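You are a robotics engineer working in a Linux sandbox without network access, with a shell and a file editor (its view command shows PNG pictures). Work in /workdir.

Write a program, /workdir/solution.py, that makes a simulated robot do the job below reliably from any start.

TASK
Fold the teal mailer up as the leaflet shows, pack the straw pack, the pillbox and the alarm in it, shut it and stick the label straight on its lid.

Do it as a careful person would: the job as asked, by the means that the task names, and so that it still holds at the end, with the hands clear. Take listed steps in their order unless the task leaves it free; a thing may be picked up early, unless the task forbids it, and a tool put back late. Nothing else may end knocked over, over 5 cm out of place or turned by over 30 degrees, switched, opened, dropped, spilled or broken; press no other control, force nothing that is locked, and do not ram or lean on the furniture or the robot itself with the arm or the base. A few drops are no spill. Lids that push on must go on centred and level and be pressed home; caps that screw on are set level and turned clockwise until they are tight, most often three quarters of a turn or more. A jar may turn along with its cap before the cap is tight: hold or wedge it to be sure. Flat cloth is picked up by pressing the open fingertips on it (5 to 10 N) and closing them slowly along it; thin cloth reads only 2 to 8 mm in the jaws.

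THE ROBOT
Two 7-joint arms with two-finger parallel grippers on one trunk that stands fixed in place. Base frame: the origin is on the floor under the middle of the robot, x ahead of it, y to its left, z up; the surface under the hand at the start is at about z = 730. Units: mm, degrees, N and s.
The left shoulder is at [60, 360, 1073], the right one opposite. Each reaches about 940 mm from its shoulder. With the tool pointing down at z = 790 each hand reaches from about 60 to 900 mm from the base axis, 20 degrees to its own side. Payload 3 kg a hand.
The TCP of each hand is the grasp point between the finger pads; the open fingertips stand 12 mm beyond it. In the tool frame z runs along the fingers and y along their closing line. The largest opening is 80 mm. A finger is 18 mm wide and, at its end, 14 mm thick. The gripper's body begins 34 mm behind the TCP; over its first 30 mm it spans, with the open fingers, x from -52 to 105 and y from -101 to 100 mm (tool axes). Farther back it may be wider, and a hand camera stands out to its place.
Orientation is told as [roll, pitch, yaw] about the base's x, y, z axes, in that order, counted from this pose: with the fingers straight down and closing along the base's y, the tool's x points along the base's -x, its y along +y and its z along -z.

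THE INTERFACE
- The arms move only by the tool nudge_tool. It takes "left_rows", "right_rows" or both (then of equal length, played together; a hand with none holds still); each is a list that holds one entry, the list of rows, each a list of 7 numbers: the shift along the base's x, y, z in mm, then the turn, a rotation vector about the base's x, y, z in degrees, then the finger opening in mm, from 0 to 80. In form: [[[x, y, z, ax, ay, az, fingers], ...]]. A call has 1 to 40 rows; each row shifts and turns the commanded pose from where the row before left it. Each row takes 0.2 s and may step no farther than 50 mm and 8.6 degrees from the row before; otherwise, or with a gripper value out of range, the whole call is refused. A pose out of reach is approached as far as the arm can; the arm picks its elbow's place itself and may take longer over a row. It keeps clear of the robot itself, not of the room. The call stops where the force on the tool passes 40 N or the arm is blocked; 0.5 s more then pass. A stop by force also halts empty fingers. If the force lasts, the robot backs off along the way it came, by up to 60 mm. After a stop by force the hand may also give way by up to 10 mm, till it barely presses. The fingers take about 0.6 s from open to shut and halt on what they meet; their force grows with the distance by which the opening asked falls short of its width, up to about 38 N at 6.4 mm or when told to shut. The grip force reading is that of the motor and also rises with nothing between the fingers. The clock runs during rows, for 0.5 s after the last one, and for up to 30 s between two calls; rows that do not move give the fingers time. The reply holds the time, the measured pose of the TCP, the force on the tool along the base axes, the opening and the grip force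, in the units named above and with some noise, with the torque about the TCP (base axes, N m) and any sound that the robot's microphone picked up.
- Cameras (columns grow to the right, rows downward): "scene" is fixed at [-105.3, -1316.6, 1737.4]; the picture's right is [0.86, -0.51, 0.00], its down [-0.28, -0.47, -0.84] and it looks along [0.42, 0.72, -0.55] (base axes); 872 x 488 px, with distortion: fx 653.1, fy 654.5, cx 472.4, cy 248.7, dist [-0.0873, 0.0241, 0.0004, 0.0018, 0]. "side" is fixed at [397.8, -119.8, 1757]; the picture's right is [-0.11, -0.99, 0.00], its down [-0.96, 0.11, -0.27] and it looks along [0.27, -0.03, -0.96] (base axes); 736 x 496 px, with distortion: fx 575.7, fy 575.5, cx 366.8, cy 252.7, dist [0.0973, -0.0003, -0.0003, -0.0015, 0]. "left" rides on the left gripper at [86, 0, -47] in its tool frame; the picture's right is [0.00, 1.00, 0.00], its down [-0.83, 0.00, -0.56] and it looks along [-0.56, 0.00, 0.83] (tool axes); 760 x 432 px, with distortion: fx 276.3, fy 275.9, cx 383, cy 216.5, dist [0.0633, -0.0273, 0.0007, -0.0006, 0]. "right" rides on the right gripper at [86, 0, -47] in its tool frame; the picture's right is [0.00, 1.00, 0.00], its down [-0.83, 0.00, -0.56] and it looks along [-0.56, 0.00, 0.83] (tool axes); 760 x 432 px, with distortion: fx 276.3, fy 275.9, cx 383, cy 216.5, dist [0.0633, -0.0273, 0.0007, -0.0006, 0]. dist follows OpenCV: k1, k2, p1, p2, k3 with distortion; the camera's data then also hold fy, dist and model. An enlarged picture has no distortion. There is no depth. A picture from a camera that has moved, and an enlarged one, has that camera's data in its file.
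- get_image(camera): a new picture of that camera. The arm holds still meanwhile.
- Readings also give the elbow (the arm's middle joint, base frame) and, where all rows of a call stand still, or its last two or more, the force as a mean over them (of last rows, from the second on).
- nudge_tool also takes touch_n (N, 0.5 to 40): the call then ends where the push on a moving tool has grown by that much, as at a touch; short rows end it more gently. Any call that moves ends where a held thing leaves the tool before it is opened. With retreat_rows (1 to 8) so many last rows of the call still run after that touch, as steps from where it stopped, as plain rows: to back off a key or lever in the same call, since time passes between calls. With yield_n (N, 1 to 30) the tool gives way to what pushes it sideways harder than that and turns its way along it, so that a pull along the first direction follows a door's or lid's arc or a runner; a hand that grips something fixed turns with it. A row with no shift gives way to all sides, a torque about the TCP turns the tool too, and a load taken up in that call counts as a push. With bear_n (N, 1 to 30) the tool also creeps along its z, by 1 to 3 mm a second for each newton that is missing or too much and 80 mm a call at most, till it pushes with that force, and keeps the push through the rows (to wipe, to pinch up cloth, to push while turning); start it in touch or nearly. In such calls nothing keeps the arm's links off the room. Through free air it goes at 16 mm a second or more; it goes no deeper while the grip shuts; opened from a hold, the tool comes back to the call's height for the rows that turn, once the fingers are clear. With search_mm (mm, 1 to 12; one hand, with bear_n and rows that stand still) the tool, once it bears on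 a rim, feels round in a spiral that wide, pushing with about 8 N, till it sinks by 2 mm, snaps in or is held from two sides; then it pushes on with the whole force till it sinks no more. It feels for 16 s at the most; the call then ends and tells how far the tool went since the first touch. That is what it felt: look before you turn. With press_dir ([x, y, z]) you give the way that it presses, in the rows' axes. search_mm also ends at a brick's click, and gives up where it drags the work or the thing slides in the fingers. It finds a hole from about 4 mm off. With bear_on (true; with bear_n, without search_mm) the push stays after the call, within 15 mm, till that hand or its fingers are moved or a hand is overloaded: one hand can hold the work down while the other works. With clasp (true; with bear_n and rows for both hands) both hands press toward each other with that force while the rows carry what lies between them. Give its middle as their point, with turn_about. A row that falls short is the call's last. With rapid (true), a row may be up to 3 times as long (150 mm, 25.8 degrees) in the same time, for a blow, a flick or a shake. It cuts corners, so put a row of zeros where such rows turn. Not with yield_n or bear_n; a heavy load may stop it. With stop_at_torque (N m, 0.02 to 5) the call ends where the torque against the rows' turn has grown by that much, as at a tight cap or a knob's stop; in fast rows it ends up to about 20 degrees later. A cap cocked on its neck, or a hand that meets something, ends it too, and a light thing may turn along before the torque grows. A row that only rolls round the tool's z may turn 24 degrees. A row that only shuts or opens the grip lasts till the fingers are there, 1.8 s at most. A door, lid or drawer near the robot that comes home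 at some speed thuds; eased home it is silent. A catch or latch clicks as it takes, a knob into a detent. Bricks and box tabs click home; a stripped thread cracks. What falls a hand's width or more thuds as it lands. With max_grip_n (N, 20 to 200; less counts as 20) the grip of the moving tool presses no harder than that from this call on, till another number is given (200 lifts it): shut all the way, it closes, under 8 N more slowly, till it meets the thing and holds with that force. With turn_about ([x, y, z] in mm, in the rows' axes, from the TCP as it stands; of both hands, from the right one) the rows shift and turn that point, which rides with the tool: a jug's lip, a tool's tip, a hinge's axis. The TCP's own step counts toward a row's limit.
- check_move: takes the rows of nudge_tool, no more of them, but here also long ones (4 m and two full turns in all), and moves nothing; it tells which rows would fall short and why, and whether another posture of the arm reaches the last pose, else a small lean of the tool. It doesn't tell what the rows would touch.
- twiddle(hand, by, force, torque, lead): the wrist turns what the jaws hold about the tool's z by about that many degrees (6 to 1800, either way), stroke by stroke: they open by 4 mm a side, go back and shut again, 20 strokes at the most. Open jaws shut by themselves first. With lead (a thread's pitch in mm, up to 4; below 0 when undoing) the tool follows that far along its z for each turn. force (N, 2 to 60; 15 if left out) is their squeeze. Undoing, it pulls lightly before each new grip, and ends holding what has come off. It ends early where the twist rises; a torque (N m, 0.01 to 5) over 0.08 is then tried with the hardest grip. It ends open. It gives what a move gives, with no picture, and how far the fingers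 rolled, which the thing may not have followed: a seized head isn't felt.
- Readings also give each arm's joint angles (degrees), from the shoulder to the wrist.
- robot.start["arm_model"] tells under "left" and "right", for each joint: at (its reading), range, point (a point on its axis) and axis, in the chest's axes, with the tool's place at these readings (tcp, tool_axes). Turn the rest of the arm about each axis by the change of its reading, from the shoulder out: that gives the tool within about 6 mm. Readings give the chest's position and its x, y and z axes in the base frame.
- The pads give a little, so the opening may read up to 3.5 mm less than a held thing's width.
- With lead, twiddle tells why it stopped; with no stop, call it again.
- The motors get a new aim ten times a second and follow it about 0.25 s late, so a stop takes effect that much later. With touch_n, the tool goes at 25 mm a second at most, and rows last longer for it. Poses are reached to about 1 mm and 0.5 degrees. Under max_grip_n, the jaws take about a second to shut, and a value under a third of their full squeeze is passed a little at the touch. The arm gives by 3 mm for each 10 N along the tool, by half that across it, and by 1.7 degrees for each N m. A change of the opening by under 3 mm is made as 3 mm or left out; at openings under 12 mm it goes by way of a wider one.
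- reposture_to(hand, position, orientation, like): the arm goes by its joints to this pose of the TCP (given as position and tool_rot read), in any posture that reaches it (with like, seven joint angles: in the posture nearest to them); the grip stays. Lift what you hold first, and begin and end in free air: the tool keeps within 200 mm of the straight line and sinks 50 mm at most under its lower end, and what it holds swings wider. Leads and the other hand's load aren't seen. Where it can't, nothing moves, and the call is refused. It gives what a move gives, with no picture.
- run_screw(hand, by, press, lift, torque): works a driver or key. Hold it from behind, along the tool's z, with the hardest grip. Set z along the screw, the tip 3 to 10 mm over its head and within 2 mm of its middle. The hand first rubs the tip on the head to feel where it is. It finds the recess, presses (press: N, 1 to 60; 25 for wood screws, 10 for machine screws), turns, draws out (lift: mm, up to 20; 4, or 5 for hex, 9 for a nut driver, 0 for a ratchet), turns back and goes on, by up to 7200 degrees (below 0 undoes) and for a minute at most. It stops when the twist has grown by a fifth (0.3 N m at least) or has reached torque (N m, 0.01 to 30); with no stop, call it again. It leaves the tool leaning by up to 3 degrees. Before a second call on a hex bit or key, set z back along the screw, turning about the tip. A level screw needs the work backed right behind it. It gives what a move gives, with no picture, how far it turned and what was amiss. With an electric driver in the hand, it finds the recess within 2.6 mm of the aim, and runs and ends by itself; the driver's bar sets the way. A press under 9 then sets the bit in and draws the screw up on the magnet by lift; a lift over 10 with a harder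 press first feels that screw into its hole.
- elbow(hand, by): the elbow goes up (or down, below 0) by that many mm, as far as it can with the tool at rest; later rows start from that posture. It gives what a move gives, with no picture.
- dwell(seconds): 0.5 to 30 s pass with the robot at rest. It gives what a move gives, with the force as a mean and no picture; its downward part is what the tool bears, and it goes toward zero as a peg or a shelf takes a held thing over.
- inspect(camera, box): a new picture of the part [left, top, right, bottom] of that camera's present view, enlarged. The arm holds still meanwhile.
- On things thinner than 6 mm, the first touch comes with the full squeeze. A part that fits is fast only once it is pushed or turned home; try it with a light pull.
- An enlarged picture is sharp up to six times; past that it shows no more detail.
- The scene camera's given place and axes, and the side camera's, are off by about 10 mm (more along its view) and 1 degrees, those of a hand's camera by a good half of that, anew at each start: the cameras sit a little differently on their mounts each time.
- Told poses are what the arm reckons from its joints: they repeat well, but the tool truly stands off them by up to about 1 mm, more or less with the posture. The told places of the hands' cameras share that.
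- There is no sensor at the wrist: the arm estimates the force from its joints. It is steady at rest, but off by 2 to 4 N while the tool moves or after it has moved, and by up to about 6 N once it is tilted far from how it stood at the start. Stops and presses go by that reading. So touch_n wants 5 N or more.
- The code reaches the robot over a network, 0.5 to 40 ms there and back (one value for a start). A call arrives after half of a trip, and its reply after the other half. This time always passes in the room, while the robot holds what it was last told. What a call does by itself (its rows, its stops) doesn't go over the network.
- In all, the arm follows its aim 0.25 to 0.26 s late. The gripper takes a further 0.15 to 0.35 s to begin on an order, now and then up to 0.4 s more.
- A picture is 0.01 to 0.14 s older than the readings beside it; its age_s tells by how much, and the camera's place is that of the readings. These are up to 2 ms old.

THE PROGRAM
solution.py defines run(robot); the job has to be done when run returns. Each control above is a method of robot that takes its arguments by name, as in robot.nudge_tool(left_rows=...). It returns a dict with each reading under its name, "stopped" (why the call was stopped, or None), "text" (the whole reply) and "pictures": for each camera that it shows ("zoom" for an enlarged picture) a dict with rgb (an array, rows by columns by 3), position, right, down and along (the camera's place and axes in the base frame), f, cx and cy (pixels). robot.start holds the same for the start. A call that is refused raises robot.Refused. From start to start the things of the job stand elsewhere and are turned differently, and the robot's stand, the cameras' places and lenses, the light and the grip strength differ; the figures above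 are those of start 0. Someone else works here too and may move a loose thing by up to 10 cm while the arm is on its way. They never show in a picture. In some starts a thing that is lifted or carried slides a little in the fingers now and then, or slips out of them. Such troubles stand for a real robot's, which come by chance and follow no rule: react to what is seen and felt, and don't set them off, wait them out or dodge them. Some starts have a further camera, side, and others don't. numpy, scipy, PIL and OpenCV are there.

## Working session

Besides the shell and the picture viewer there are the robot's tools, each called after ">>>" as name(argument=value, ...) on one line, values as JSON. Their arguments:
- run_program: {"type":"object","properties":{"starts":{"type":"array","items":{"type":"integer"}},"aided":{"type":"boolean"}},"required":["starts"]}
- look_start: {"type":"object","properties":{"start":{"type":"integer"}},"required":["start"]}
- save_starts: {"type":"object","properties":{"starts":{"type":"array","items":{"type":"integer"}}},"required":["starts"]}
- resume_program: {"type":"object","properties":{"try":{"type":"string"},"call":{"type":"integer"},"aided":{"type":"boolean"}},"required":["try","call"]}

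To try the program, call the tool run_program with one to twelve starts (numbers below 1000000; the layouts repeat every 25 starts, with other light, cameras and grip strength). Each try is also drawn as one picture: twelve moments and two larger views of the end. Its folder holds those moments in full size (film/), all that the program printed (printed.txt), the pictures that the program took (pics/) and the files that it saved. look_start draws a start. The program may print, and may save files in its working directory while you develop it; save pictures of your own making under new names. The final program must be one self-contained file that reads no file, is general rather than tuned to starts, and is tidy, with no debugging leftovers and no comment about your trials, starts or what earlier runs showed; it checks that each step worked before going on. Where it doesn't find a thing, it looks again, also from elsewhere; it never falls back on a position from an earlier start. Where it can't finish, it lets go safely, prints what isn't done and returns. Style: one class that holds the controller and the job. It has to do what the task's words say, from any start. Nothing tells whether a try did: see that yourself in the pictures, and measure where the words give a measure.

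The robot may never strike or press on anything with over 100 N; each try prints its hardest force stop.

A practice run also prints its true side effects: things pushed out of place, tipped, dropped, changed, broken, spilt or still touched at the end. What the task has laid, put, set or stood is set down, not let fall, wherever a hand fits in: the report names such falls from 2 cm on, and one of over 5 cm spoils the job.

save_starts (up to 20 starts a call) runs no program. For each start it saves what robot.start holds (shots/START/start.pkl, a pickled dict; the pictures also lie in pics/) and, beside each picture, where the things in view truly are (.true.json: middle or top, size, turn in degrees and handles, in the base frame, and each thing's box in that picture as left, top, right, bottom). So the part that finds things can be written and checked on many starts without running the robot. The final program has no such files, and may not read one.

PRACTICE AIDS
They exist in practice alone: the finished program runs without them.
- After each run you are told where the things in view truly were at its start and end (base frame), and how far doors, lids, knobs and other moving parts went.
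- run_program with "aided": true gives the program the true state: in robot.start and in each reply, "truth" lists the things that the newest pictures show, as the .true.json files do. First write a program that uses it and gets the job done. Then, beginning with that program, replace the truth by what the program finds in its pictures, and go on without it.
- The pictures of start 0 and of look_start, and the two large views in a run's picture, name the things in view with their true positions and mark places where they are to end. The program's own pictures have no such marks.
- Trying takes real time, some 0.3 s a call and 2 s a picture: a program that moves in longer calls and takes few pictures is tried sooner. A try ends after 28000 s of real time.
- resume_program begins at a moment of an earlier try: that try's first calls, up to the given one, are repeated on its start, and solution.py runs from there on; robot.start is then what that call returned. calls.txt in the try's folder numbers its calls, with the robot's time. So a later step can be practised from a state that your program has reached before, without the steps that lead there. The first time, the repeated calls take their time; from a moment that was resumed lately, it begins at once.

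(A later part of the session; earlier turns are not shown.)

```bash
cd /workdir; cat dev/t_e2.py; cat dev/off.py; cat dev/wrap.py
```

```text
import sys,glob,warnings; from off import *
from dry import ENV
warnings.simplefilter('ignore')
def old_views(run):
    j=MailerJob.__new__(MailerJob); j.robot=Fake(); j.gains={}; j.mounts={h:np.zeros(6) for h in HANDS}; j.leaflet=None; j.run_name=run
    ps=sorted(p for p in glob.glob('/workdir/runs/%s/pics/*.png'%run) if not p.split('/')[-1].startswith('000') and p.endswith(('left.png','right.png')))[:4]
    return j,[view_old(j,int(p.split('/')[-1][:3]),0) for p in ps]
def profile(strip):
    d=np.nan_to_num(strip[3:]-strip[:-3]); m=np.median(d,1)
    return m
for run in sys.argv[1:]:
    n=int(run.split('start')[1])%25; j,views=old_views(run)
    L=np.dstack([j.plan_view(views,TABLE,[np.log(v['rgb'][...,c]+5) for v in views]) for c in range(3)])
    xs,ys=PLAN[:,0,0],PLAN[0,:,1]
    m=profile(L[xs<560][:,np.abs(ys)<400]); w=m[:,0]-m[:,2]; b=m.mean(1); nn=np.linalg.norm(m,axis=1)
    far=np.abs(np.arange(len(w))-w.argmax())>5
    print(run,ENV[n][:2],'now',j.find_edges(views),'| warm',xs[0]+(w.argmax()+1.5)*4,'%.3f %.3f'%(w.max(),w[far].max()),'bright %.3f'%b[w.argmax()],end=' ')
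    front=xs[0]+(w.argmax()+1.5)*4
    m=profile(L[np.abs(xs-front-190)<170][:,ys>300].transpose(1,0,2)[::-1]); w=m[:,0]-m[:,2]; far=np.abs(np.arange(len(w))-w.argmax())>5
    print('| left',ys[-1]-(w.argmax()+1.5)*4,'%.3f %.3f'%(w.max(),w[far].max()),'bright %.3f'%m.mean(1)[w.argmax()])
"""Offline views from a run's pictures."""
import sys,pickle,json,glob,os,numpy as np,cv2
sys.path.insert(0,'/workdir')
import main; from main import *
np.set_printoptions(precision=1,suppress=True,linewidth=220)
class Fake:
    Refused=ValueError
    def get_image(s,camera): return {'pictures':{camera:s.shot}}
def job(run,step):
    d=pickle.load(open('/workdir/runs/%s/state_%02d.pkl'%(run,step),'rb')); j=MailerJob.__new__(MailerJob); j.__dict__.update(d); j.robot=Fake(); j.run_name=run; return j
def shot(path):
    d=json.load(open(path[:-4]+'.json')); d['rgb']=cv2.imread(path)[...,::-1].copy(); return d
def view_old(j,n,jaws=80):
    p=glob.glob('/workdir/runs/%s/pics/%03d_*.png'%(j.run_name,n))[0]; hand=p.split('_')[-1][:-4]; s=shot(p); j.robot.shot=s
    A=np.array([s['right'],s['down'],s['along']]); C=np.array([[0,1,0],[-.829,0,-.559],[-.559,0,.829]]); ax=Rotation.from_matrix(A.T@C).as_matrix(); tcp=np.array(s['position'])-ax@[86,0,-47]
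    j.robot_solids=lambda viewer:[tcp+finger_corners(jaws,sg)@ax.T for sg in (1,-1)]
    j.measured=lambda h:(tcp,ax,jaws)
    return j.picture(hand)
def show_colours(v):
    return np.array([c for _,c in PALETTE])[v['colours']]*np.where(v['free'][...,None]>0,1,0.4)
def save(name,ims,cols=2):
    ims=[np.clip(i,0,255).astype(np.uint8) for i in ims]; ims+=[ims[0]*0]*(-len(ims)%cols)
    cv2.imwrite(name,np.vstack([np.hstack(ims[i:i+cols]) for i in range(0,len(ims),cols)])[...,::-1])
def draw(im,v,corners,col=(255,0,255)):
    cv2.polylines(im,[np.round(hull(project(v,corners))*8).astype(np.int32)],True,col,1,cv2.LINE_AA,3); return im
def records(run):
    f=open('/workdir/runs/%s/views.pkl'%run,'rb'); out=[]
    while True:
        try: out.append(pickle.load(f))
        except EOFError: break
    pics=sorted(p for p in glob.glob('/workdir/runs/%s/pics/*.png'%run) if not p.split('/')[-1].startswith('000') and p.endswith(('left.png','right.png')))
    eyes=[(p,np.array(json.load(open(p[:-4]+'.json'))['position'])) for p in pics]; k=0
    for r in out:
        while np.abs(eyes[k][1]-r['eye']).max()>.06: k+=1
        r['path']=eyes[k][0]; k+=1
    return out
def view(j,r):
    for k in('mounts','gains','place','fold','leaflet','stack','things','edge','reading'): setattr(j,k,pickle.loads(pickle.dumps(r[k])))
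    j.robot.shot=shot(r['path']); return j.picture(r['hand'])
def true_fold(r): return {n[12:]:t['now'] for n,t in r['truth'].items() if 'now' in t and n.startswith('teal mailer ')}
def crop(im,v,place,size=260,scale=2):
    c=project(v,placed(place,[[0,10,30]]))[0].astype(int); im=np.pad(im,((size,size),(size,size),(0,0))); h=size//2
    return cv2.resize(im[c[1]+size-h:c[1]+size+h,c[0]+size-h:c[0]+size+h],None,fx=scale,fy=scale,interpolation=cv2.INTER_CUBIC)
import sys,pickle,time,traceback,numpy as np
sys.path.insert(0,'/workdir')
import main; from main import *
np.set_printoptions(precision=1,suppress=True,linewidth=220)
LOG=open('log.txt','w')
def log(*a):
    print(*a,file=LOG); LOG.flush()
class Proxy:
    def __init__(s,robot): s._r=robot; s.n=0; s.truth={}; s.fresh={}; s.start=robot.start; s.Refused=robot.Refused; s.pics=0; s.note(robot.start)
    def note(s,r):
        s.fresh={t['name']:t for t in r.get('truth') or []}; s.truth.update(s.fresh)
    def __getattr__(s,name):
        f=getattr(s._r,name)
        def g(**k):
            s.n+=1; r=f(**k); s.note(r)
            if r.get('stopped'): log('      STOP call',s.n,r['stopped'][:130])
            for key in r:
                if 'out of reach' in key: log('      SHORT call',s.n,key[:5],str(r[key])[:120])
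            for l in r['text'].split('\n'):
                if any(w in l for w in('click','thud','crack','sound','heard')): log('      SOUND call',s.n,l[:120])
            return r
        return g
SHORT=lambda n:''.join(w[0] for w in n.split())
class Dev(MailerJob):
    def true_place(s):
        t=s.robot.truth; m=t.get('teal mailer')
        if not m: return None
        f=s.robot.fresh
        K={'front wall':(0,-51.5),'back wall':(0,51.5),'left outer wall':(-93.3,0),'right outer wall':(93.3,0)}
        K={k:v for k,v in K.items() if 'pivot' in f.get('teal mailer '+k,{})}
        if len(K)<2: return np.array([*m['centre'][:2],m['yaw']],float)
        a=np.array(list(K.values()),float)@[1,1j]; b=np.array([f['teal mailer '+k]['pivot'][:2] for k in K],float)@[1,1j]
        y=np.degrees(np.angle(((b-b.mean())*np.conj(a-a.mean())).sum())); y=m['yaw']+np.clip(wrap(y-m['yaw']),-.5,.5)
        o=b.mean()-a.mean()*np.exp(1j*np.radians(y)); return np.array([o.real,o.imag,y])
    def true_fold(s,fresh=True): return {n[12:]:t['now'] for n,t in (s.robot.fresh if fresh else s.robot.truth).items() if 'now' in t and n.startswith('teal mailer ')}
    def perr(s):
        p=s.true_place()
        if p is None: return ''
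        e=offset_to(s.place,p); return np.r_[placed((0,0,-s.place[2]),e[:2]),e[2]]
    def look(s,expected=()):
        s.seen={}; t0=time.process_time()
        try: super().look(expected)
        finally:
            T=s.true_fold(False)
            log('   look c%d t%.0f'%(s.robot.n,s.reading['t']),s.place,'err',s.perr(),'share %.2f'%s.share,' '.join('%s%s %.0f/%s'%('*'*(n in expected),SHORT(n),s.fold[n],'%.0f'%T[n] if n in T else '?') for n in s.fold if n in s.bent or abs(T.get(n,0)-s.fold[n])>4),'cpu %.0f'%(time.process_time()-t0))
    def picture(s,hand):
        v=super().picture(hand); rec={k:getattr(s,k) for k in('mounts','gains','place','fold','leaflet','stack','things','edge')}
        rec.update(call=s.robot.n,hand=hand,eye=v['told eye'],reading={k:x for k,x in s.reading.items() if k not in('pictures','truth','text')},truth=dict(s.robot.truth),by=[f.name for f in traceback.extract_stack()[-7:-1]])
        pickle.dump(rec,open('views.pkl','ab')); return v
    def fit_mailer(s,*a,**k):
        s.share=super().fit_mailer(*a,**k); return s.share
    def touch_table(s,*h): super().touch_table(*h); log('      felt',{k:round(s.felt[k],1) for k in h},[s.reading[k+'_wrist_force'][2] for k in h])
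    def trim_heights(s): log('      z',np.array([s.measured(h)[0][2]-TABLE-TIP-s.felt[h] for h in HANDS]),s.perr()); super().trim_heights()
    def find_thing(s,name,views,about=None):
        p=super().find_thing(name,views,about); t=s.robot.truth.get(name)
        if len(views)!=2: log('      find',name,len(views),p,'err',None if p is None or not t else offset_to((*t['centre'][:2],t['yaw']),p,360 if name=='label' else 180))
        elif p is not None and t and not near((*t['centre'][:2],t['yaw']),p,20,181): log('      WRONG',name,p,t['centre'])
        return p
    def find_ear(s,ear):
        r=super().find_ear(ear); log('      ear',ear,r,s.true_fold(False).get(ear)); return r
    def find_held(s,name,views,hand,corners):
        r=super().find_held(name,views,hand,corners); t=s.robot.truth.get(name); tcp,axes,_=s.measured(hand)
        log('      held',name,r,t and ((np.array(t['centre'])-tcp)@axes,corners.mean(0),t['yaw'],t['tilt'])); return r
    def status(s,tag,hands=HANDS):
        o,M=frame(s.place); T=s.true_fold(); out=[]
        for h in hands:
            tcp,ax,g=s.measured(h); F=np.array(s.reading[h+'_wrist_force'])@M
            if h==s.holder: out.append('%s F%s'%(h[0],F.round().astype(int)))
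            elif tcp[2]<TABLE+TRAVEL-20: out.append('%s%s e%s F%s g%.0f/%.0f'%(h[0],((tcp+TIP*ax[:,2]-o)@M).round().astype(int),((tcp-s.aim[h][0])@M).round().astype(int),F.round().astype(int),g,s.reading[h+'_grasp_force']))
        gap=arm_gap(*[arm_balls(s.arms[h],s.joints(h)) for h in HANDS]); room=min(joint_room(s.arms[h],s.joints(h)) for h in HANDS)
        log('     ',tag,'c%d'%s.robot.n,*out,s.perr(),' '.join('%s %.0f'%(SHORT(n),v) for n,v in T.items() if abs(v-s.fold.get(n,0))>4),'GAP %.0f'%gap if gap<30 else '','ROOM %.0f'%room if room<6 else '')
    def strokes(s,side,path,*names):
        for n in names: super().strokes(side,path,n); s.status(n)
    def approach(s,side,path): super().approach(side,path); s.status('approach')
    def bear(s,*a,**k): super().bear(*a,**k); s.status('bear')
    def pinch(s,*a): super().pinch(*a); s.status('pinch')
    def feel(s,*a,**k): r=super().feel(*a,**k); s.status('feel'); return r
    def reposture(s,h,goal,q):
        q0=s.joints(h); super().reposture(h,goal,q); m=np.abs(s.joints(h)-q).max(); m>15 and log('      posture',h,q0.round().astype(int),'->',q.round().astype(int),'miss %.0f'%m)
    def choose_places(s): super().choose_places(); log('   plan edge',s.edge,s.left_edge,'leaflet',s.leaflet,'blank',s.place,'wall',s.wall_place,'tray',s.tray_place,'lid',s.lid_place)
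    def push_blank(s,goal): log('   push',s.place,'->',goal); super().push_blank(goal); s.status('pushed')
    def set_down(s,name,place,*a): log('   park',name,s.things[name],'->',place); super().set_down(name,place,*a)
    def packed(s,name):
        r=super().packed(name); t=s.robot.truth.get(name); o,M=frame(s.place); log('   packed',name,r,t and ((np.array(t['centre'])-o)@M,wrap(t['yaw']-s.place[2],180),t['tilt'])); return r
    def label_place(s):
        r=super().label_place(); t=s.robot.truth.get('label'); o,M=frame(s.place); log('   label',r,t and ((np.array(t['centre'])-o)@M,wrap(t['yaw']-s.place[2]),t['tilt'],t['foot_top_z'])); return r
    def attempt(s,action,*a):
        def act():
            try: action()
            except RuntimeError as e:
                log('   INTERRUPTED',str(e)[:100],[f'{f.name}:{f.lineno}' for f in traceback.extract_tb(e.__traceback__)[1:] if 'main' in f.filename]); s.status('at'); raise
        super().attempt(act,*a)
    def steps(s):
        out=[]
        for i,(what,f) in list(enumerate(super().steps()))[s.first:s.last]:
            def g(i=i,what=what,f=f):
                s.save(i); log('STEP',i,what,'call',s.robot.n,'t',s.reading['t'])
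                try: f()
                except BaseException as e: log('FAILED',what,repr(e)[:200]); raise
                s.save(i+1)
            out.append((what,g))
        return out
    def save(s,i):
        d={k:v for k,v in s.__dict__.items() if k not in('robot','reading','views')}; d['calls']=s.robot.n; d['truth']=s.robot.truth
        pickle.dump(d,open('state_%02d.pkl'%i,'wb'))
def go(robot,first=0,last=99,state=None,cls=None):
    p=Proxy(robot); cls=cls or Dev
    if state:
        d=pickle.load(open('/workdir/runs/%s/state_%02d.pkl'%(state,first),'rb')); j=cls.__new__(cls); j.__dict__.update(d); j.robot=p; j.reading=robot.start; p.n=d['calls']; p.truth={**d['truth'],**p.truth}; j.views=[]; j.pinching=j.pinching or {}
    else: j=cls(p)
    j.first,j.last=first,last; t=time.time()
    if last<99: print("(partial run: steps %d..%d only)"%(first,last-1))
    j.run(); log('END call',p.n,'t',j.reading['t'],'real %.0f'%(time.time()-t)); return j
```

```bash
cd /workdir; cat src/f_see.py
```

```text
    # ------------------------------------------------------------------------ seeing

    def picture(self, hand):
        """A new view from a hand's camera, its colours balanced on the table's."""
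        shot = self.robot.get_image(camera=hand)['pictures'][hand]
        rgb = shot['rgb'].astype(np.float32)
        if hand not in self.gains:
            card = (rgb[..., 1] - rgb[..., 0] > 0.2 * (rgb[..., 1] + rgb[..., 0] + 10)).astype(np.uint8)
            card = cv2.morphologyEx(card, cv2.MORPH_OPEN, np.ones((21, 21)))
            around = cv2.dilate(card, np.ones((35, 35))) > cv2.dilate(card, np.ones((13, 13)))
            if around.sum() > 2000:
                colour = np.median(rgb[around], 0)
                self.gains[hand] = (COLOURS['table'] / colour).astype(np.float32)
        rgb *= self.gains.get(hand, 1)
        green = rgb[..., 1] - rgb[..., 0]
        teal = cv2.GaussianBlur(green - 0.14 * (rgb[..., 1] + rgb[..., 0]), (0, 0), 0.8) > 1.5
        view = {'hand': hand, 'rgb': rgb, 'green': green, 'teal': teal.astype(np.uint8),
                'colours': name_colours(rgb), 'free': np.ones(teal.shape, np.uint8),
                'told eye': np.array(shot['position']),
                'told axes': np.array([shot['right'], shot['down'], shot['along']]),
                'focal': np.array([shot['f'], shot.get('fy', shot['f'])]),
                'centre': np.array([shot['cx'], shot['cy']]), 'dist': shot.get('dist', np.zeros(5))}
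        view = aim_view(view, self.mounts[hand])
        hide(view, self.robot_solids(hand) + ([] if self.leaflet is None else [placed(self.leaflet, LEAFLET)]))
        return view

    def robot_solids(self, viewer):
        """The parts of the robot that may show in the picture from a hand."""
        solids = []
        for hand in HANDS:
            tcp, axes, jaws = self.measured(hand)
            parts = [finger_corners(jaws, 1), finger_corners(jaws, -1)]
            if hand != viewer:
                parts += [np.where(CUBE > 0, high, low) for low, high in HAND_BOXES[1:]]
                corners = np.vstack([np.eye(3), -np.eye(3), 0.58 * CUBE])
                balls = arm_balls(self.arms[hand], self.joints(hand))
                solids += [ball + 1.2 * radius * corners for ball, radius in zip(balls, BALL_RADII)]
            solids += [tcp + part @ axes.T for part in parts]
        return solids

    def search_mailer(self, views, places, hinges):
        """Roughly fits the place, from several guesses, and some hinges to the teal in the views."""
        votes = [cv2.resize((2.0 * view['teal'] - 1).astype(np.float32) * view['free'], None,
                            fx=0.5, fy=0.5, interpolation=cv2.INTER_AREA) for view in views]
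        expected = np.array([self.fold[name] for name in hinges])

        def score(values):
            frames = panel_frames(values[:3], {**self.fold, **dict(zip(hinges, values[3:]))})
            teal = sum(overlap(vote, [project(view, face) for face in mailer_faces(view, frames)], 0.5)
                       for view, vote in zip(views, votes))
            return teal - 0.5 * np.abs(values[3:] - expected).sum()

        found = [climb(lambda place: score(np.r_[place, expected]), place, (16, 16, 8), 1)
                 for place in places]
        values = np.r_[max(found, key=lambda pair: pair[1])[0], expected]
        for _ in range(2):
            for name, move in zip(hinges, np.eye(len(values))[3:]):
                angles = (values @ move, *range(-105 if name == 'lid' else 0, 136, 15))
                values = max((values + move * (angle - values @ move) for angle in angles), key=score)
            values, _ = climb(score, values, [4, 4, 2] + [8] * len(hinges), 1)
        self.place = values[:3]
        self.fold.update(zip(hinges, values[3:]))

    def fit_mailer(self, views, calibrate=False):
        """Fits the model's outline to the views; gives the share of it that they bear out."""
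        hinges = sorted(self.bent)
        prior = np.r_[self.place, [self.fold[name] for name in hinges]]
        spread = np.r_[20, 20, 10, np.full(len(hinges), 4.0)]
        values = prior.copy()
        if calibrate:
            values = np.r_[values, self.mounts['left'], self.mounts['right']]
            prior, spread = np.r_[prior, np.zeros(12)], np.r_[spread, np.tile([0.7, 0.7, 0.7, 5, 5, 11], 2)]

        def state(values):
            mounts = dict(zip(HANDS, values[-12:].reshape(2, 6))) if calibrate else self.mounts
            frames = panel_frames(values[:3], {**self.fold, **dict(zip(hinges, values[3:]))})
            return mounts, frames, [aim_view(view, mounts[view['hand']]) for view in views]

        def misses(values):
            _, frames, aimed = state(values)
            return np.concatenate([np.zeros(0)] + [
                np.sum((project(view, points @ frames[name][1].T + frames[name][0]) - seen) * normals, 1)
                for view, (found, _) in zip(aimed, edges) for name, points, normals, seen in found])

        for reach in (16, 12, 8, 8, 5, 3, 3, 3) if calibrate else (8, 5, 3, 3, 3):
            _, frames, aimed = state(values)
            edges = [mailer_edges(view, frames, reach) for view in aimed]
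            values, miss, doubt = refine(misses, values, prior, spread, reach * 0.6)
        self.mounts = state(values)[0]
        self.place = np.r_[values[:2], wrap(values[2])]
        self.fold.update(zip(hinges, values[3:]))
        self.doubt = doubt[:3]
        self.rms = np.median(np.abs(miss))
        return (np.abs(miss) < 1.5).sum() / max(80, sum(expected for _, expected in edges))

    def plan_view(self, views, z, maps):
        """The maps of the views, laid on a level plane over PLAN and averaged; NaN where unseen."""
        total, weight = 0, 0
        for view, image in zip(views, maps):
            pixels = project(view, np.dstack([PLAN, np.full(PLAN.shape[:2], z)]))
            free = sample(view['free'].astype(np.float32), pixels) > 0.99
            total, weight = total + sample(image.astype(np.float32), pixels) * free, weight + free
        return np.where(weight > 0, total / np.maximum(weight, 1), np.nan)

    def find_blank(self, views):
        """Finds the flat blank anywhere on the table."""
        teal = (self.plan_view(views, TABLE, [view['teal'] for view in views]) > 0.5).astype(np.uint8)
        depth = cv2.distanceTransform(cv2.morphologyEx(teal, cv2.MORPH_CLOSE, np.ones((3, 3))), cv2.DIST_L2, 5)
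        middle = PLAN[np.unravel_index(depth.argmax(), depth.shape)]
        self.search_mailer(views, [(*placed((*middle, yaw), (0, -20)), yaw) for yaw in range(0, 360, 30)], [])

    def find_edges(self, views):
        """The x of the table's near edge and the y of its left one, or None: the floor is greyer."""
        def first_rise(strip):
            rises = np.nan_to_num(strip[4:] - strip[:-4]).clip(-0.15, 0.15).mean(1)
            rises = np.convolve(rises, [0.3, 0.4, 0.3], 'same')
            return (rises.argmax() + 2) * PLAN_STEP if rises.max() > 0.033 else None

        warmth = self.plan_view(views, TABLE, [np.log((view['rgb'][..., 0] + 5) / (view['rgb'][..., 2] + 5))
                                               for view in views])
        xs, ys = PLAN[:, 0, 0], PLAN[0, :, 1]
        front = first_rise(warmth[xs < 560][:, np.abs(ys) < 400])
        if front is None:
            return None, None
        left = first_rise(warmth[np.abs(xs - xs[0] - front - 190) < 170][:, ys > 300].T[::-1])
        return xs[0] + front, left and ys[-1] - left

    def find_leaflet(self, views):
        """The leaflet stands at the back: white and teal, with bare table before it and beside it."""
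        votes = [colour_votes(view, 'white teal green', 'grey black') for view in views]
        bare = [colour_votes(view, 'table', 'teal') for view in views]
        before = at_height(rectangle(440, 24) - (0, 14), 0)

        def score(place):
            if not 400 < place[0] - self.edge < 580:
                return -np.inf
            return (covered(views, votes, placed(place, LEAFLET * [1, 0.3, 0.3]))
                    + covered(views, bare, placed(place, before)))

        return max((climb(score, (self.edge + 490, y, -90), (32, 32, 8), 3) for y in (-200, 0, 200)),
                   key=lambda found: found[1])[0]

    def find_thing(self, name, views, about=None):
        """The place of an item or of the label, anywhere or about a place; None if it doesn't show."""
        size, colours, marks, surround = THINGS[name]
        own, marked, around, table = (
            np.nan_to_num(self.plan_view(views, TABLE + size[3], [coloured(view, names) for view in views]))
            for names in (colours, marks, surround, 'table teal'))
        on_table = (cv2.blur(table, (75, 75)) > 0.15) & (PLAN[..., 0] > self.edge)
        if about is not None:
            on_table &= np.linalg.norm(PLAN - about[:2], axis=-1) < 130
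        best, place = 0.25, None
        for yaw in range(0, 180, 15):
            inner = plan_patch(*size[:2], yaw)
            ring = plan_patch(size[0] + 44, size[1] + 44, yaw) - plan_patch(size[0] + 14, size[1] + 14, yaw)
            score = cv2.filter2D(own, -1, inner / inner.sum()) * cv2.filter2D(around, -1, ring / ring.sum())
            score *= on_table & (cv2.filter2D(marked, -1, inner / inner.sum()) > 0.06)
            if score.max() > best:
                best, place = score.max(), (*PLAN[np.unravel_index(score.argmax(), score.shape)], yaw)
        if place is None:
            return None
        place, _ = fit_solid(views, colours, lambda place: placed(place, block_corners(size)), place, (8, 8, 8))
        if name != 'label':
            return place
        dark, turned = max((filled(views, f'{surround} white', placed(feeder_of(place - [0, 0, turned]), block_corners(FEEDER))), turned)
                           for turned in (0, 180))
        return place - [0, 0, turned] if dark > 0.7 else None

    def find_held(self, name, views, hand, corners):
        """How far a thing in the jaws has slid along the tool's x and z and turned about its y."""
        tcp, axes, _ = self.measured(hand)

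        def corners_at(slide):
            return tcp + (corners @ turn([0, slide[2], 0]).T + [slide[0], 0, slide[1]]) @ axes.T

        slide, share = fit_solid(views, THINGS[name][1], corners_at, (0, 0, 0), (6, 3, 4))
        return slide if share > 0.5 else None

    def find_ear(self, ear):
        """The angle of an ear, by its brown top edge in the newest view from its side."""
        view = next(view for view in self.views if ear.startswith(view['hand']))
        brown = cv2.GaussianBlur(np.clip(view['rgb'][..., 0] / (view['rgb'][..., 1] + 5), 0, 0.9), (0, 0), 0.7)
        panel = PANELS[ear]
        top = panel['normals'][:, 1] * np.sign(panel['rim'][:, 1]) > 0.5
        points, beyond = at_height(panel['rim'][top], HALF), at_height(panel['normals'][top], 0)

        def score(angle):
            shift, axes = panel_frames(self.place, {**self.fold, ear: angle})[ear]
            pixels, normals = unit_normals(view, points @ axes.T + shift, np.cross(UP, beyond) @ axes.T, beyond @ axes.T)
            across = sample(brown, pixels[:, None] + np.arange(-6, 7)[:, None] * normals[:, None])
            ridges = across[:, 4:-4] - np.maximum(across[:, :-8], across[:, 8:])
            return np.maximum(ridges, 0).mean(0).max()

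        angle = max(range(20, 141, 4), key=score)
        self.bent.discard(ear)
        self.fold[ear] = angle if score(angle) > 0.06 else 0.0
        return self.fold[ear]

    def overview(self, x):
        """Four views from high over the table."""
        self.move({hand: [overhead(self.aim[hand], 400)] for hand in HANDS})
        views = []
        for lean in (22, -3):
            self.move({hand: [pose((x, -200 * side, TABLE + 400), tool(180, lean, 0), 0)]
                       for side, hand in SIDES.items()})
            views += [self.picture(hand) for hand in HANDS]
        return views

    def survey(self):
        """Finds the table's edges, the leaflet, the blank and the things; calibrates on the blank."""
        for x in (430, 500, 380):
            views = self.overview(x)
            self.edge, _ = self.find_edges(views)
            if self.edge is None:
                continue
            self.leaflet = self.find_leaflet(views)
            for view in views:
                hide(view, [placed(self.leaflet, LEAFLET)])
            self.find_blank(views)
            middle = placed(self.place, (0, 78))
            for over in (pose((130, 0, TRAVEL), tool(0), 0), pose((160, -30, TRAVEL), tool(45, 10, -135), 0)):
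                self.move({hand: posed((min(middle[0], 680), middle[1], -90), [over], side)
                           for side, hand in SIDES.items()})
                views += [self.picture(hand) for hand in HANDS]
            if self.fit_mailer(views, calibrate=True) < 0.5:
                self.mounts = {hand: np.zeros(6) for hand in HANDS}
                continue
            views = [aim_view(view, self.mounts[view['hand']]) for view in views]
            self.edge, self.left_edge = self.find_edges(views[:4])
            self.things = {name: self.find_thing(name, views) for name in THINGS}
            if self.edge is not None and all(place is not None for place in self.things.values()):
                self.left_edge = self.left_edge or max(self.item_points(name)[:, 1].max() for name in ITEMS) + 30
                self.leaflet = self.find_leaflet(views)
                self.fixtures = np.vstack([leaflet_points(self.leaflet),
                                           block_points(feeder_of(self.things['label']), FEEDER)])
                return
        raise RuntimeError('not everything was found')

    def locate(self, name):
        """Looks all over the table for a thing that is no longer where it was."""
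        self.rise()
        for x in (430, 520):
            place = self.find_thing(name, self.overview(x))
            if place is not None and self.off_mailer(place):
                self.things[name] = place
                self.rest()
                return
        raise RuntimeError(f'the {name} is not in sight')

    def look(self, expected=()):
        """From rest: finds the mailer, the angles of some creases whatever they are, and moved items."""
        self.fold.update(expected)
        self.bent.update(expected)
        place, fold = self.place, dict(self.fold)
        for aside in (0, 70, -40):
            self.rest(aside)
            views = [self.picture(hand) for hand in HANDS]
            guesses = [place] + [place + (*70 * np.array(cos_sin(way)), 0) for way in range(0, 360, 60) if aside]
            self.search_mailer(views, guesses, list(expected))
            if self.fit_mailer(views) > 0.45:
                break
            self.place, self.fold = place, dict(fold)
        else:
            raise RuntimeError('the mailer does not look as it should')
        for name in self.loose_items():
            if filled(views, 'table', placed(self.things[name], block_corners(THINGS[name][0]))) > 0.6:
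                seen = self.find_thing(name, views, self.things[name])
                if seen is not None and self.off_mailer(seen):
                    self.things[name] = seen
        self.views = views

    def loose_items(self):
        return [name for name in ITEMS if name in self.things]

    def off_mailer(self, place):
        """Whether a place lies outside the walls, as far as these stand."""
        return (self.fold['back wall'] < 45
                or distance_outside(placed(self.place, rectangle(190, 110)), [place[:2]])[0] > 0)
```

```bash
cd /workdir; cat src/h_job.py
```

```text
    # ------------------------------------------------------------------------ the items

    def holds(self, width):
        return abs(self.reading['left_gripper_width'] + 1.5 - width) < 6

    def reach_for(self, name):
        """Brings the left hand close over an item, following it if it has been moved; gives the grip."""
        height = 120
        for _ in range(8):
            grip = self.best_grip(name)
            goal = posed(self.things[name], [grip[0]])[0]
            if height == 120:
                self.prepare('left', goal)
            self.travel('left', lifted(goal, height))
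            seen = self.find_thing(name, [self.picture('left')], self.things[name])
            if seen is None or not self.off_mailer(seen):
                self.locate(name)
                height = 120
                continue
            steady = near(self.things[name], seen, 6, 5, 180)
            self.things[name] = self.things[name] + offset_to(self.things[name], seen, 180)
            if steady and height == 40:
                return grip
            height = 40
        raise RuntimeError(f'the {name} could not be made out')

    def pick_up(self, name):
        for _ in range(4):
            grip, width, awkward = self.reach_for(name)
            goal = posed(self.things[name], [grip])[0]
            self.move({'left': [lifted(goal, 40), lifted(goal, 22)]}, 15)
            if not self.feel('left', [goal], touch_n=8):
                self.set_jaws('left', 0)
                self.feel('left', [lifted(self.aim['left'], 12)])
                if self.holds(width):
                    self.carrier = 'left'
                    return grip, width, awkward
                self.feel('left', [gripping(goal, 0)], touch_n=8)
                self.set_jaws('left', 80)
            self.shift('left', 60)
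        raise RuntimeError(f'the {name} could not be gripped')

    def check_hold(self, width):
        if not self.holds(width):
            self.carrier = None
            raise RuntimeError('the item slipped out of the fingers')

    def release_at(self, goal, width):
        self.check_hold(width)
        self.feel('left', [gripping(goal, 0)], touch_n=7)
        self.set_jaws('left', min(80, width + 8))
        self.carrier = None

    def set_down(self, name, place, grip, width):
        """Sets an item down at a place, or where it lay before if something is in the way there."""
        for spot in (place, self.things[name]):
            goal = posed(spot, [grip])[0]
            self.prepare('left', goal)
            self.travel('left', lifted(goal, 32, 0), 25)
            self.check_hold(width)
            if not self.feel('left', [lifted(goal, 7, 0)], touch_n=7):
                break
        self.release_at(goal, width)
        self.things[name] = spot
        self.shift('left', 60, 15)

    def park(self, name, sweep):
        grip, width, _ = self.pick_up(name)
        self.set_down(name, self.parking_place(name, grip, sweep), grip, width)

    def clear_way(self, sweep):
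        """Moves the items that lie in a sweep out of it."""
        for name in sorted(self.in_way(sweep), key=lambda name: -self.things[name][1]):
            self.attempt(partial(self.park, name, sweep), {}, lambda: not self.interrupted)

    def pack(self, name):
        """Lays an item on what is in the mailer already."""
        grip, width, awkward = self.pick_up(name)
        if awkward > 10:
            self.set_down(name, self.parking_place(name, grip, self.lid_sweep(self.place)), grip, width)
            grip, width, _ = self.pick_up(name)
        length, breadth, _, height = THINGS[name][0]
        corners = (block_corners((length, breadth, 0, height)) - grip[0]) @ grip[1]
        shift = -corners[:, 0].mean()
        try:
            self.travel('left', posed(self.place, packing_path(shift, width, self.stack)['bring'][0], -1)[0], 25)
            self.check_hold(width)
            slide = self.find_held(name, [self.picture(hand) for hand in HANDS], 'left', corners)
            path = packing_path(shift - (0 if slide is None else slide[0]), width, self.stack)
            self.strokes(-1, path, 'approach')
        except RuntimeError:
            if self.carrier and self.holds(width):
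                self.set_down(name, self.things[name], grip, width)
            self.carrier = None
            raise
        self.release_at(posed(self.place, path['lower'][0], -1)[0], width)
        self.strokes(-1, path, 'leave')

    def packed(self, name):
        """Whether an item shows on top of what was in the mailer; if so, it counts as packed."""
        (length, breadth, _, height), colours = THINGS[name][:2]
        corners = block_corners((min(length, 70), breadth - 8, self.stack + height))
        place, share = fit_solid(self.views, colours.replace('teal', 'white').replace(' black', ''),
                                 lambda place: placed(place, corners), self.place, (12, 12, 8))
        if share < (0.55 if self.interrupted else 0.3) or self.off_mailer(place):
            return False
        self.stack += height
        del self.things[name]
        return True

    # ------------------------------------------------------------------------ moving the mailer

    def push_blank(self, goal):
        """Moves the flat blank toward a place between shut fingertips in two opposite corners."""
        way = between(self.place, goal)
        count, cage = self.cage_plan(way)
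        if count < 2:
            raise RuntimeError('the hands cannot get at the blank')

        def tips(places, z, out=0):
            return {hand: [posed(place, [caging(*cage[hand], z, out)])[0] for place in places] for hand in HANDS}

        way = way[:count]
        self.arrange(tips(way, 0))
        self.move(tips(way[:1], 80, 10))
        self.move(tips(way[:1], 16, 10), 25)
        self.move(tips(way[:1], 3, 10), 3)
        self.touch_table(*HANDS)
        self.move(tips(way[:1], 1.7, 10), 2)
        self.trim_heights()
        self.move(tips(way[:1], 1.3), 2, touch_n=15)
        for first in range(1, count, 5):
            self.trim_heights()
            self.move(tips(way[first:first + 5], 1.3), 5, 1.5, touch_n=15)
            self.place = way[first:first + 5][-1]
        self.move(tips(way[-1:], 2.5, 5), 3)

    def bring_blank(self):
        """Gets the flat blank to where its front wall overhangs the table."""
        for _ in range(8):
            route = self.blank_route()
            self.clear_way(self.whole_sweep(route))
            if near(self.place, self.wall_place, 12, 4) and self.overhang(self.place) > 22:
                return
            self.attempt(partial(self.push_blank, route[1]), {}, lambda: True)
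        raise RuntimeError('the blank does not get to the edge of the table')

    def slide(self, goal):
        """Takes the mailer to a place by its front wall."""
        way = between(self.place, goal)
        grip = clamp(0, 40, 0, 3)
        grips = {side: [posed(place, [grip], side)[0] for place in way] for side in SIDES}
        side = min(SIDES, key=lambda side: overreach(self.arms[SIDES[side]], grips[side] + [lifted(grips[side][0], 80)]))
        hand, other, start = SIDES[side], SIDES[-side], gripping(grips[side][0], 44)
        aside = self.rests(place=(goal[0], side * max(side * place[1] + 40 for place in way), -90))[other]
        self.arrange({hand: [self.over(start)] + grips[side], other: [aside] * (len(way) + 1)})
        self.move({hand: [self.over(start), lifted(start, 50)], other: [aside] * 2}, 30)
        self.move({hand: [start]}, 15)
        self.pinch(hand)
        self.move({hand: grips[side]}, 13, 3.1)
        self.place = way[-1]

    def keep_in_place(self):
        """Gets the mailer to where the present stage is done, and the items out of the way."""
        goal, sweep = self.lid_place, self.lid_sweep(self.lid_place)
        if min(self.fold[f'{side} outer wall'] for side in HANDS) < 90:
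            goal = self.tray_place
            sweep += self.tray_sweep(goal) + sliding(TRAY_BOXES, self.place, goal)
        self.clear_way(sweep + sliding(TRAY_BOXES[1:], self.place, goal))
        if not near(self.place, goal, 22, 7):
            self.attempt(partial(self.slide, goal), {}, lambda: near(self.place, goal, 15, 5))
        if self.fold['back wall'] < 76:
            self.attempt(self.right_back_wall, {'back wall': 84, 'lid': -5}, lambda: self.fold['back wall'] > 76)

    # ------------------------------------------------------------------------ folding

    def attempt(self, action, expected, done, tries=4):
        """Repeats an action till a look, in which some creases may have changed, shows it done."""
        for _ in range(tries):
            try:
                action()
                self.interrupted = False
            except RuntimeError as trouble:
                print(f'Interrupted: {trouble}')
                self.interrupted = True
            self.look(expected)
            if done():
                return
        raise RuntimeError(f'no success in {tries} tries')

    def box_attempt(self, action, expected, done):
        def in_place():
            self.keep_in_place()
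            action()

        self.attempt(in_place, expected, done)

    def follow_path(self, side, path, hold_bend=SET_TIME):
        """The strokes of a path that come after its approach."""
        for name in list(path)[1:]:
            self.strokes(side, path, name)
            if name == 'bend':
                self.wait(hold_bend)

    def crease(self, side, path, hold, hold_bend=SET_TIME):
        self.begin_holding(side, path, hold)
        self.follow_path(side, path, hold_bend)

    def make_room(self):
        self.choose_places()
        self.look()
        sweep = self.whole_sweep(self.blank_route())
        self.clear_way(sweep)
        for name in ITEMS:
            if self.best_grip(name)[2] > 10:
                self.attempt(partial(self.park, name, sweep), {}, lambda: not self.interrupted)

    def raise_front_wall(self):
        def action():
            if self.fold['front wall'] < 10:
                self.bring_blank()
            self.crease(-1, front_wall_path(), 'beside the floor')

        self.attempt(action, {'front wall': 85}, lambda: self.fold['front wall'] > 72)

    def raise_back_wall(self):
        def action():
            raising = back_raising(self.fold['back wall'], self.fold['back wall'] + self.fold['lid'])
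            path, lowering = back_wall_path(raising), tilting(BACK_CLAMP, raising[:, 0], BACK_PIVOT)
            self.begin_clamping(-1, path, BACK_CLAMP, lowering[0], BACK_CLAMP)
            self.work(1, lowering[::-1], 10)
            self.strokes(-1, path, 'enter')
            self.pinch('left')
            poses, speed, spin = path['rise']
            self.move({'left': posed(self.place, poses, -1), 'right': posed(self.place, lowering)}, speed, spin)
            for stroke in ('bend', 'right'):
                self.strokes(-1, path, stroke)
                self.wait(SET_TIME)
            self.strokes(-1, path, 'ease')
            self.unpinch('left')
            self.strokes(-1, path, 'leave')

        self.attempt(action, {'back wall': 84, 'lid': -12},
                     lambda: self.fold['back wall'] > 72 and self.fold['lid'] > -35)

    def bend_pinched(self, side, path, hold, seconds):
        self.begin_holding(side, path, hold)
        self.pinch(SIDES[side])
        self.strokes(side, path, 'bend')
        self.wait(seconds)
        self.strokes(side, path, 'ease')
        self.unpinch(SIDES[side])
        self.strokes(side, path, 'leave')

    def right_back_wall(self):
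        side = 1 if self.fold['right outer wall'] > 10 else -1
        wall = self.fold['back wall']
        self.bend_pinched(side, righting_path(wall, wall + self.fold['lid']), 'outer wall', 2)

    def fold_ear(self, side, end):
        def action():
            if end == 'back':
                self.begin_holding(side, path, 'outer wall')
            else:
                self.begin_clamping(side, path, EAR_CLAMP)
            self.follow_path(side, path)

        ear, path = f'{SIDES[side]} {end} ear', back_ear_path() if end == 'back' else front_ear_path()
        self.box_attempt(action, {ear: 90}, lambda: self.find_ear(ear) > 68)

    def roll(self, side):
        """Rolls a side over the ears, and pushes it down till its tab clicks into the floor."""
        hand, raised = SIDES[side], self.fold[f'{SIDES[side]} outer wall']
        path = roll_path(raised if raised > 25 else 0)
        if 'wedge' in path:
            grasp, rolled = clamp(forward=-1), self.fold[f'{SIDES[-side]} outer wall'] > 45
            raising = tilting(grasp, np.linspace(0, 8.5 if rolled else 6, 4), -94 if rolled else -215)
            self.begin_clamping(side, path, clamp(forward=6), raising[-1], grasp)
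            self.work(-side, raising, 6, 3)
            self.strokes(side, path, 'wedge')
            self.work(-side, raising[::-1] + [lifted(grasp, -2.5)], 4, 3)
            self.pinching[self.holder] = self.aim[self.holder]
            self.strokes(side, path, 'lift')
        else:
            self.begin_clamping(side, path, clamp(0, 68, 16))
        self.strokes(side, path, 'over')
        self.unpinch(self.holder)
        self.work(-side, [REST], 25)
        self.holder, self.clicked = None, False
        self.pinching[hand] = self.aim[hand]
        if 'down' in path:
            self.strokes(side, path, 'down')
        for _ in range(6):
            self.feel(hand, posed(self.place, path['pinch'][0], side), *path['pinch'][1:])
            if self.measured(hand)[2] > 27:
                raise RuntimeError('the inner wall does not come down')
            if self.measured(hand)[2] < 13:
                self.bear(hand, 29, 14)
                if not self.clicked:
                    self.feel(hand, [lifted(self.aim[hand], -2.4)], 0.4)
            if self.clicked:
                self.set_jaws(hand, 20)
                self.bear(hand, 30, 12)
                break
        self.set_jaws(hand, 30)
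        del self.pinching[hand]
        self.strokes(side, path, 'leave')

    def roll_side(self, side):
        name = SIDES[side]
        rolled = {f'{name} {part}': 90.0 for part in ('outer wall', 'wall top', 'inner wall')}
        self.clicked = False
        self.box_attempt(partial(self.roll, side), rolled,
                         lambda: self.clicked and self.fold[f'{name} outer wall'] > 78)
        rolled.update({f'{name} front ear': 90.0, f'{name} back ear': 90.0})
        self.fold.update(rolled)
        self.bent -= set(rolled)

    def fold_flap(self):
        def action():
            self.bend_pinched(-1, flap_path(self.fold['lid'], self.fold['tuck flap']), 'top of the front wall', SET_TIME)

        self.box_attempt(action, {'lid': -58, 'tuck flap': FLAP_REST},
                         lambda: self.fold['lid'] < -40 and self.fold['tuck flap'] > 50)

    def fold_wing(self, side):
        def action():
            self.begin_clamping(side, path, clamp(right=0))
            self.follow_path(side, path)

        path, wing = wing_path(), f'{SIDES[side]} lid wing'
        self.box_attempt(action, {wing: 92, 'lid': self.fold['lid']}, lambda: self.fold[wing] > 75)

    def pack_item(self, name):
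        self.box_attempt(partial(self.pack, name), {}, partial(self.packed, name))

    def raise_lid(self):
        self.box_attempt(partial(self.crease, -1, lid_raising_path(), 'top of the side wall', 3),
                         {'lid': 0}, lambda: self.fold['lid'] > -25)

    def press_lid(self, x, y, force, seconds=0):
        """Presses on the shut lid with the left fingertips."""
        touch = pose((-x, y, LID_TOP), tool(0), 0)
        self.travel('left', posed(self.place, [lifted(touch, 25)], -1)[0])
        self.press(-1, touch, force)
        if seconds:
            self.wait(seconds)
        self.work(-1, [lifted(touch, 10)], 3)

    def shut(self):
        if self.fold['lid'] < 70:
            path = closing_path()
            self.begin_holding(-1, path, 'top of the side wall')
            self.work(-1, *path['curl'], touch_n=15)
            with suppress(RuntimeError):
                self.work(-1, *path['home'], touch_n=15)
            self.bear('left', 12, 10)
            self.wait(3)
            self.shift('left', 10, 3)
            self.rest()
        self.press_lid(-30, -40, 14, SET_TIME)

    def is_shut(self):
        return self.fold['lid'] > 85 and self.fold['tuck flap'] > 80

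    def shut_lid(self):
        self.attempt(self.shut, SHUT, self.is_shut)

    # ------------------------------------------------------------------------ the label

    def peel_label(self):
        """Takes the label by its tab, and carries it over the lid; gives how it lies in the jaws."""
        path, laying = peeling_path(), posed(self.place, poses_of(laying_path()))
        for _ in range(4):
            self.travel('right', posed(self.things['label'], [pose((0, -40, 190), tool(0), 0)])[0])
            seen = self.find_thing('label', [self.picture('right')])
            if seen is None:
                self.locate('label')
                continue
            steady = near(self.things['label'], seen, 10, 6)
            self.things['label'] = seen
            if not steady:
                continue
            self.jump('right', posed(seen, poses_of(path)) + laying)
            for poses, speed, spin in path.values():
                self.move({'right': posed(seen, poses)}, speed, spin)
            self.carrier = 'right'
            watch = posed(self.place, [LABEL_WATCH, LABEL_PIN])
            watch.insert(0, lifted(watch[0], 80))
            self.arrange({'right': laying, 'left': watch + watch[-1:] * (len(laying) - 3)})
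            self.move({'right': laying[:2], 'left': watch[:2]}, 20)
            slide = self.find_held('label', [self.picture('left')], 'right', LABEL_HELD)
            if slide is not None:
                return slide
            self.carrier = None
            self.rest()
        raise RuntimeError('the label could not be peeled off')

    def lay_label(self):
        x, z, skew = self.peel_label()
        path = {name: ([(tcp - axes @ turn([0, -skew, 0]) @ [x, 0, z], axes @ turn([0, -skew, 0]), jaws)
                        for tcp, axes, jaws in poses], speed, spin)
                for name, (poses, speed, spin) in laying_path().items()}
        self.work(1, path['approach'][0][-1:], 10)
        self.strokes(1, path, 'lay')
        pin, watch = posed(self.place, [LABEL_PIN, LABEL_WATCH])
        self.move({'left': [lifted(pin, 14)]}, 25)
        self.move({'left': [lifted(pin, -1)]}, 2)
        self.bear('left', 10, keep=True)
        self.carrier = None
        self.strokes(1, path, 'release', 'leave', 'away')
        self.shift('left', 10, 3)
        self.move({'left': [watch]}, 25)

    def label_place(self):
        """The label's offset from where it belongs on the lid, or None if it does not show there."""
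        goal = np.r_[placed(self.place, (LABEL_X, 0)), self.place[2]]
        corners = block_corners((*THINGS['label'][0][:2], LID_TOP + 1))
        place, share = fit_solid(self.views, 'white', lambda place: placed(place, corners), goal, (8, 8, 6))
        return offset_to(goal, place) if share > 0.5 else None

    def stick_label(self):
        self.attempt(self.lay_label, SHUT, lambda: self.label_place() is not None, 2)

    def smooth_label(self):
        def action():
            for y in (28, 8, -12, -30):
                self.press_lid(LABEL_X, y, 9)
            self.press_lid(-30, -40, 14, 3)

        self.attempt(action, SHUT, lambda: not self.interrupted and self.is_shut())
        offset = self.label_place()
        if offset is None or not near((0, 0, 0), offset, 15, 6):
            raise RuntimeError('the label does not lie straight on the lid')

    # ------------------------------------------------------------------------ the job

    def steps(self):
        return [('find the things', self.survey),
                ('make room', self.make_room),
                ('raise the front wall', self.raise_front_wall),
                ('raise the back wall', self.raise_back_wall),
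                *[(f'fold in the {name} {end} ear', partial(self.fold_ear, side, end))
                  for side, name in SIDES.items() for end in ('back', 'front')],
                *[(f'roll the {name} side over', partial(self.roll_side, side)) for side, name in SIDES.items()],
                ('fold the tuck flap', self.fold_flap),
                *[(f'fold the {name} wing', partial(self.fold_wing, side)) for side, name in SIDES.items()],
                *[(f'pack the {name}', partial(self.pack_item, name)) for name in ITEMS],
                ('raise the lid', self.raise_lid),
                ('shut the lid', self.shut_lid),
                ('stick the label on', self.stick_label),
                ('smooth the label down', self.smooth_label)]

    def run(self):
        steps = self.steps()
        for number, (_, step) in enumerate(steps):
            try:
                step()
            except (RuntimeError, self.robot.Refused) as trouble:
                print(f'Gave up ({trouble}). Not done: {"; ".join(what for what, _ in steps[number:])}.')
                self.let_go()
                return
        print('The mailer is folded, packed, shut and labelled.')

    def let_go(self):
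        """Leaves the hands open, empty and clear of everything, as far as they can still move."""
        self.settle(*HANDS)
        self.carrier = None
        try:
            if self.place is not None:
                self.rest()
        except (RuntimeError, self.robot.Refused) as trouble:
            print(f'The hands could not be taken clear: {trouble}')


def run(robot):
    MailerJob(robot).run()
```

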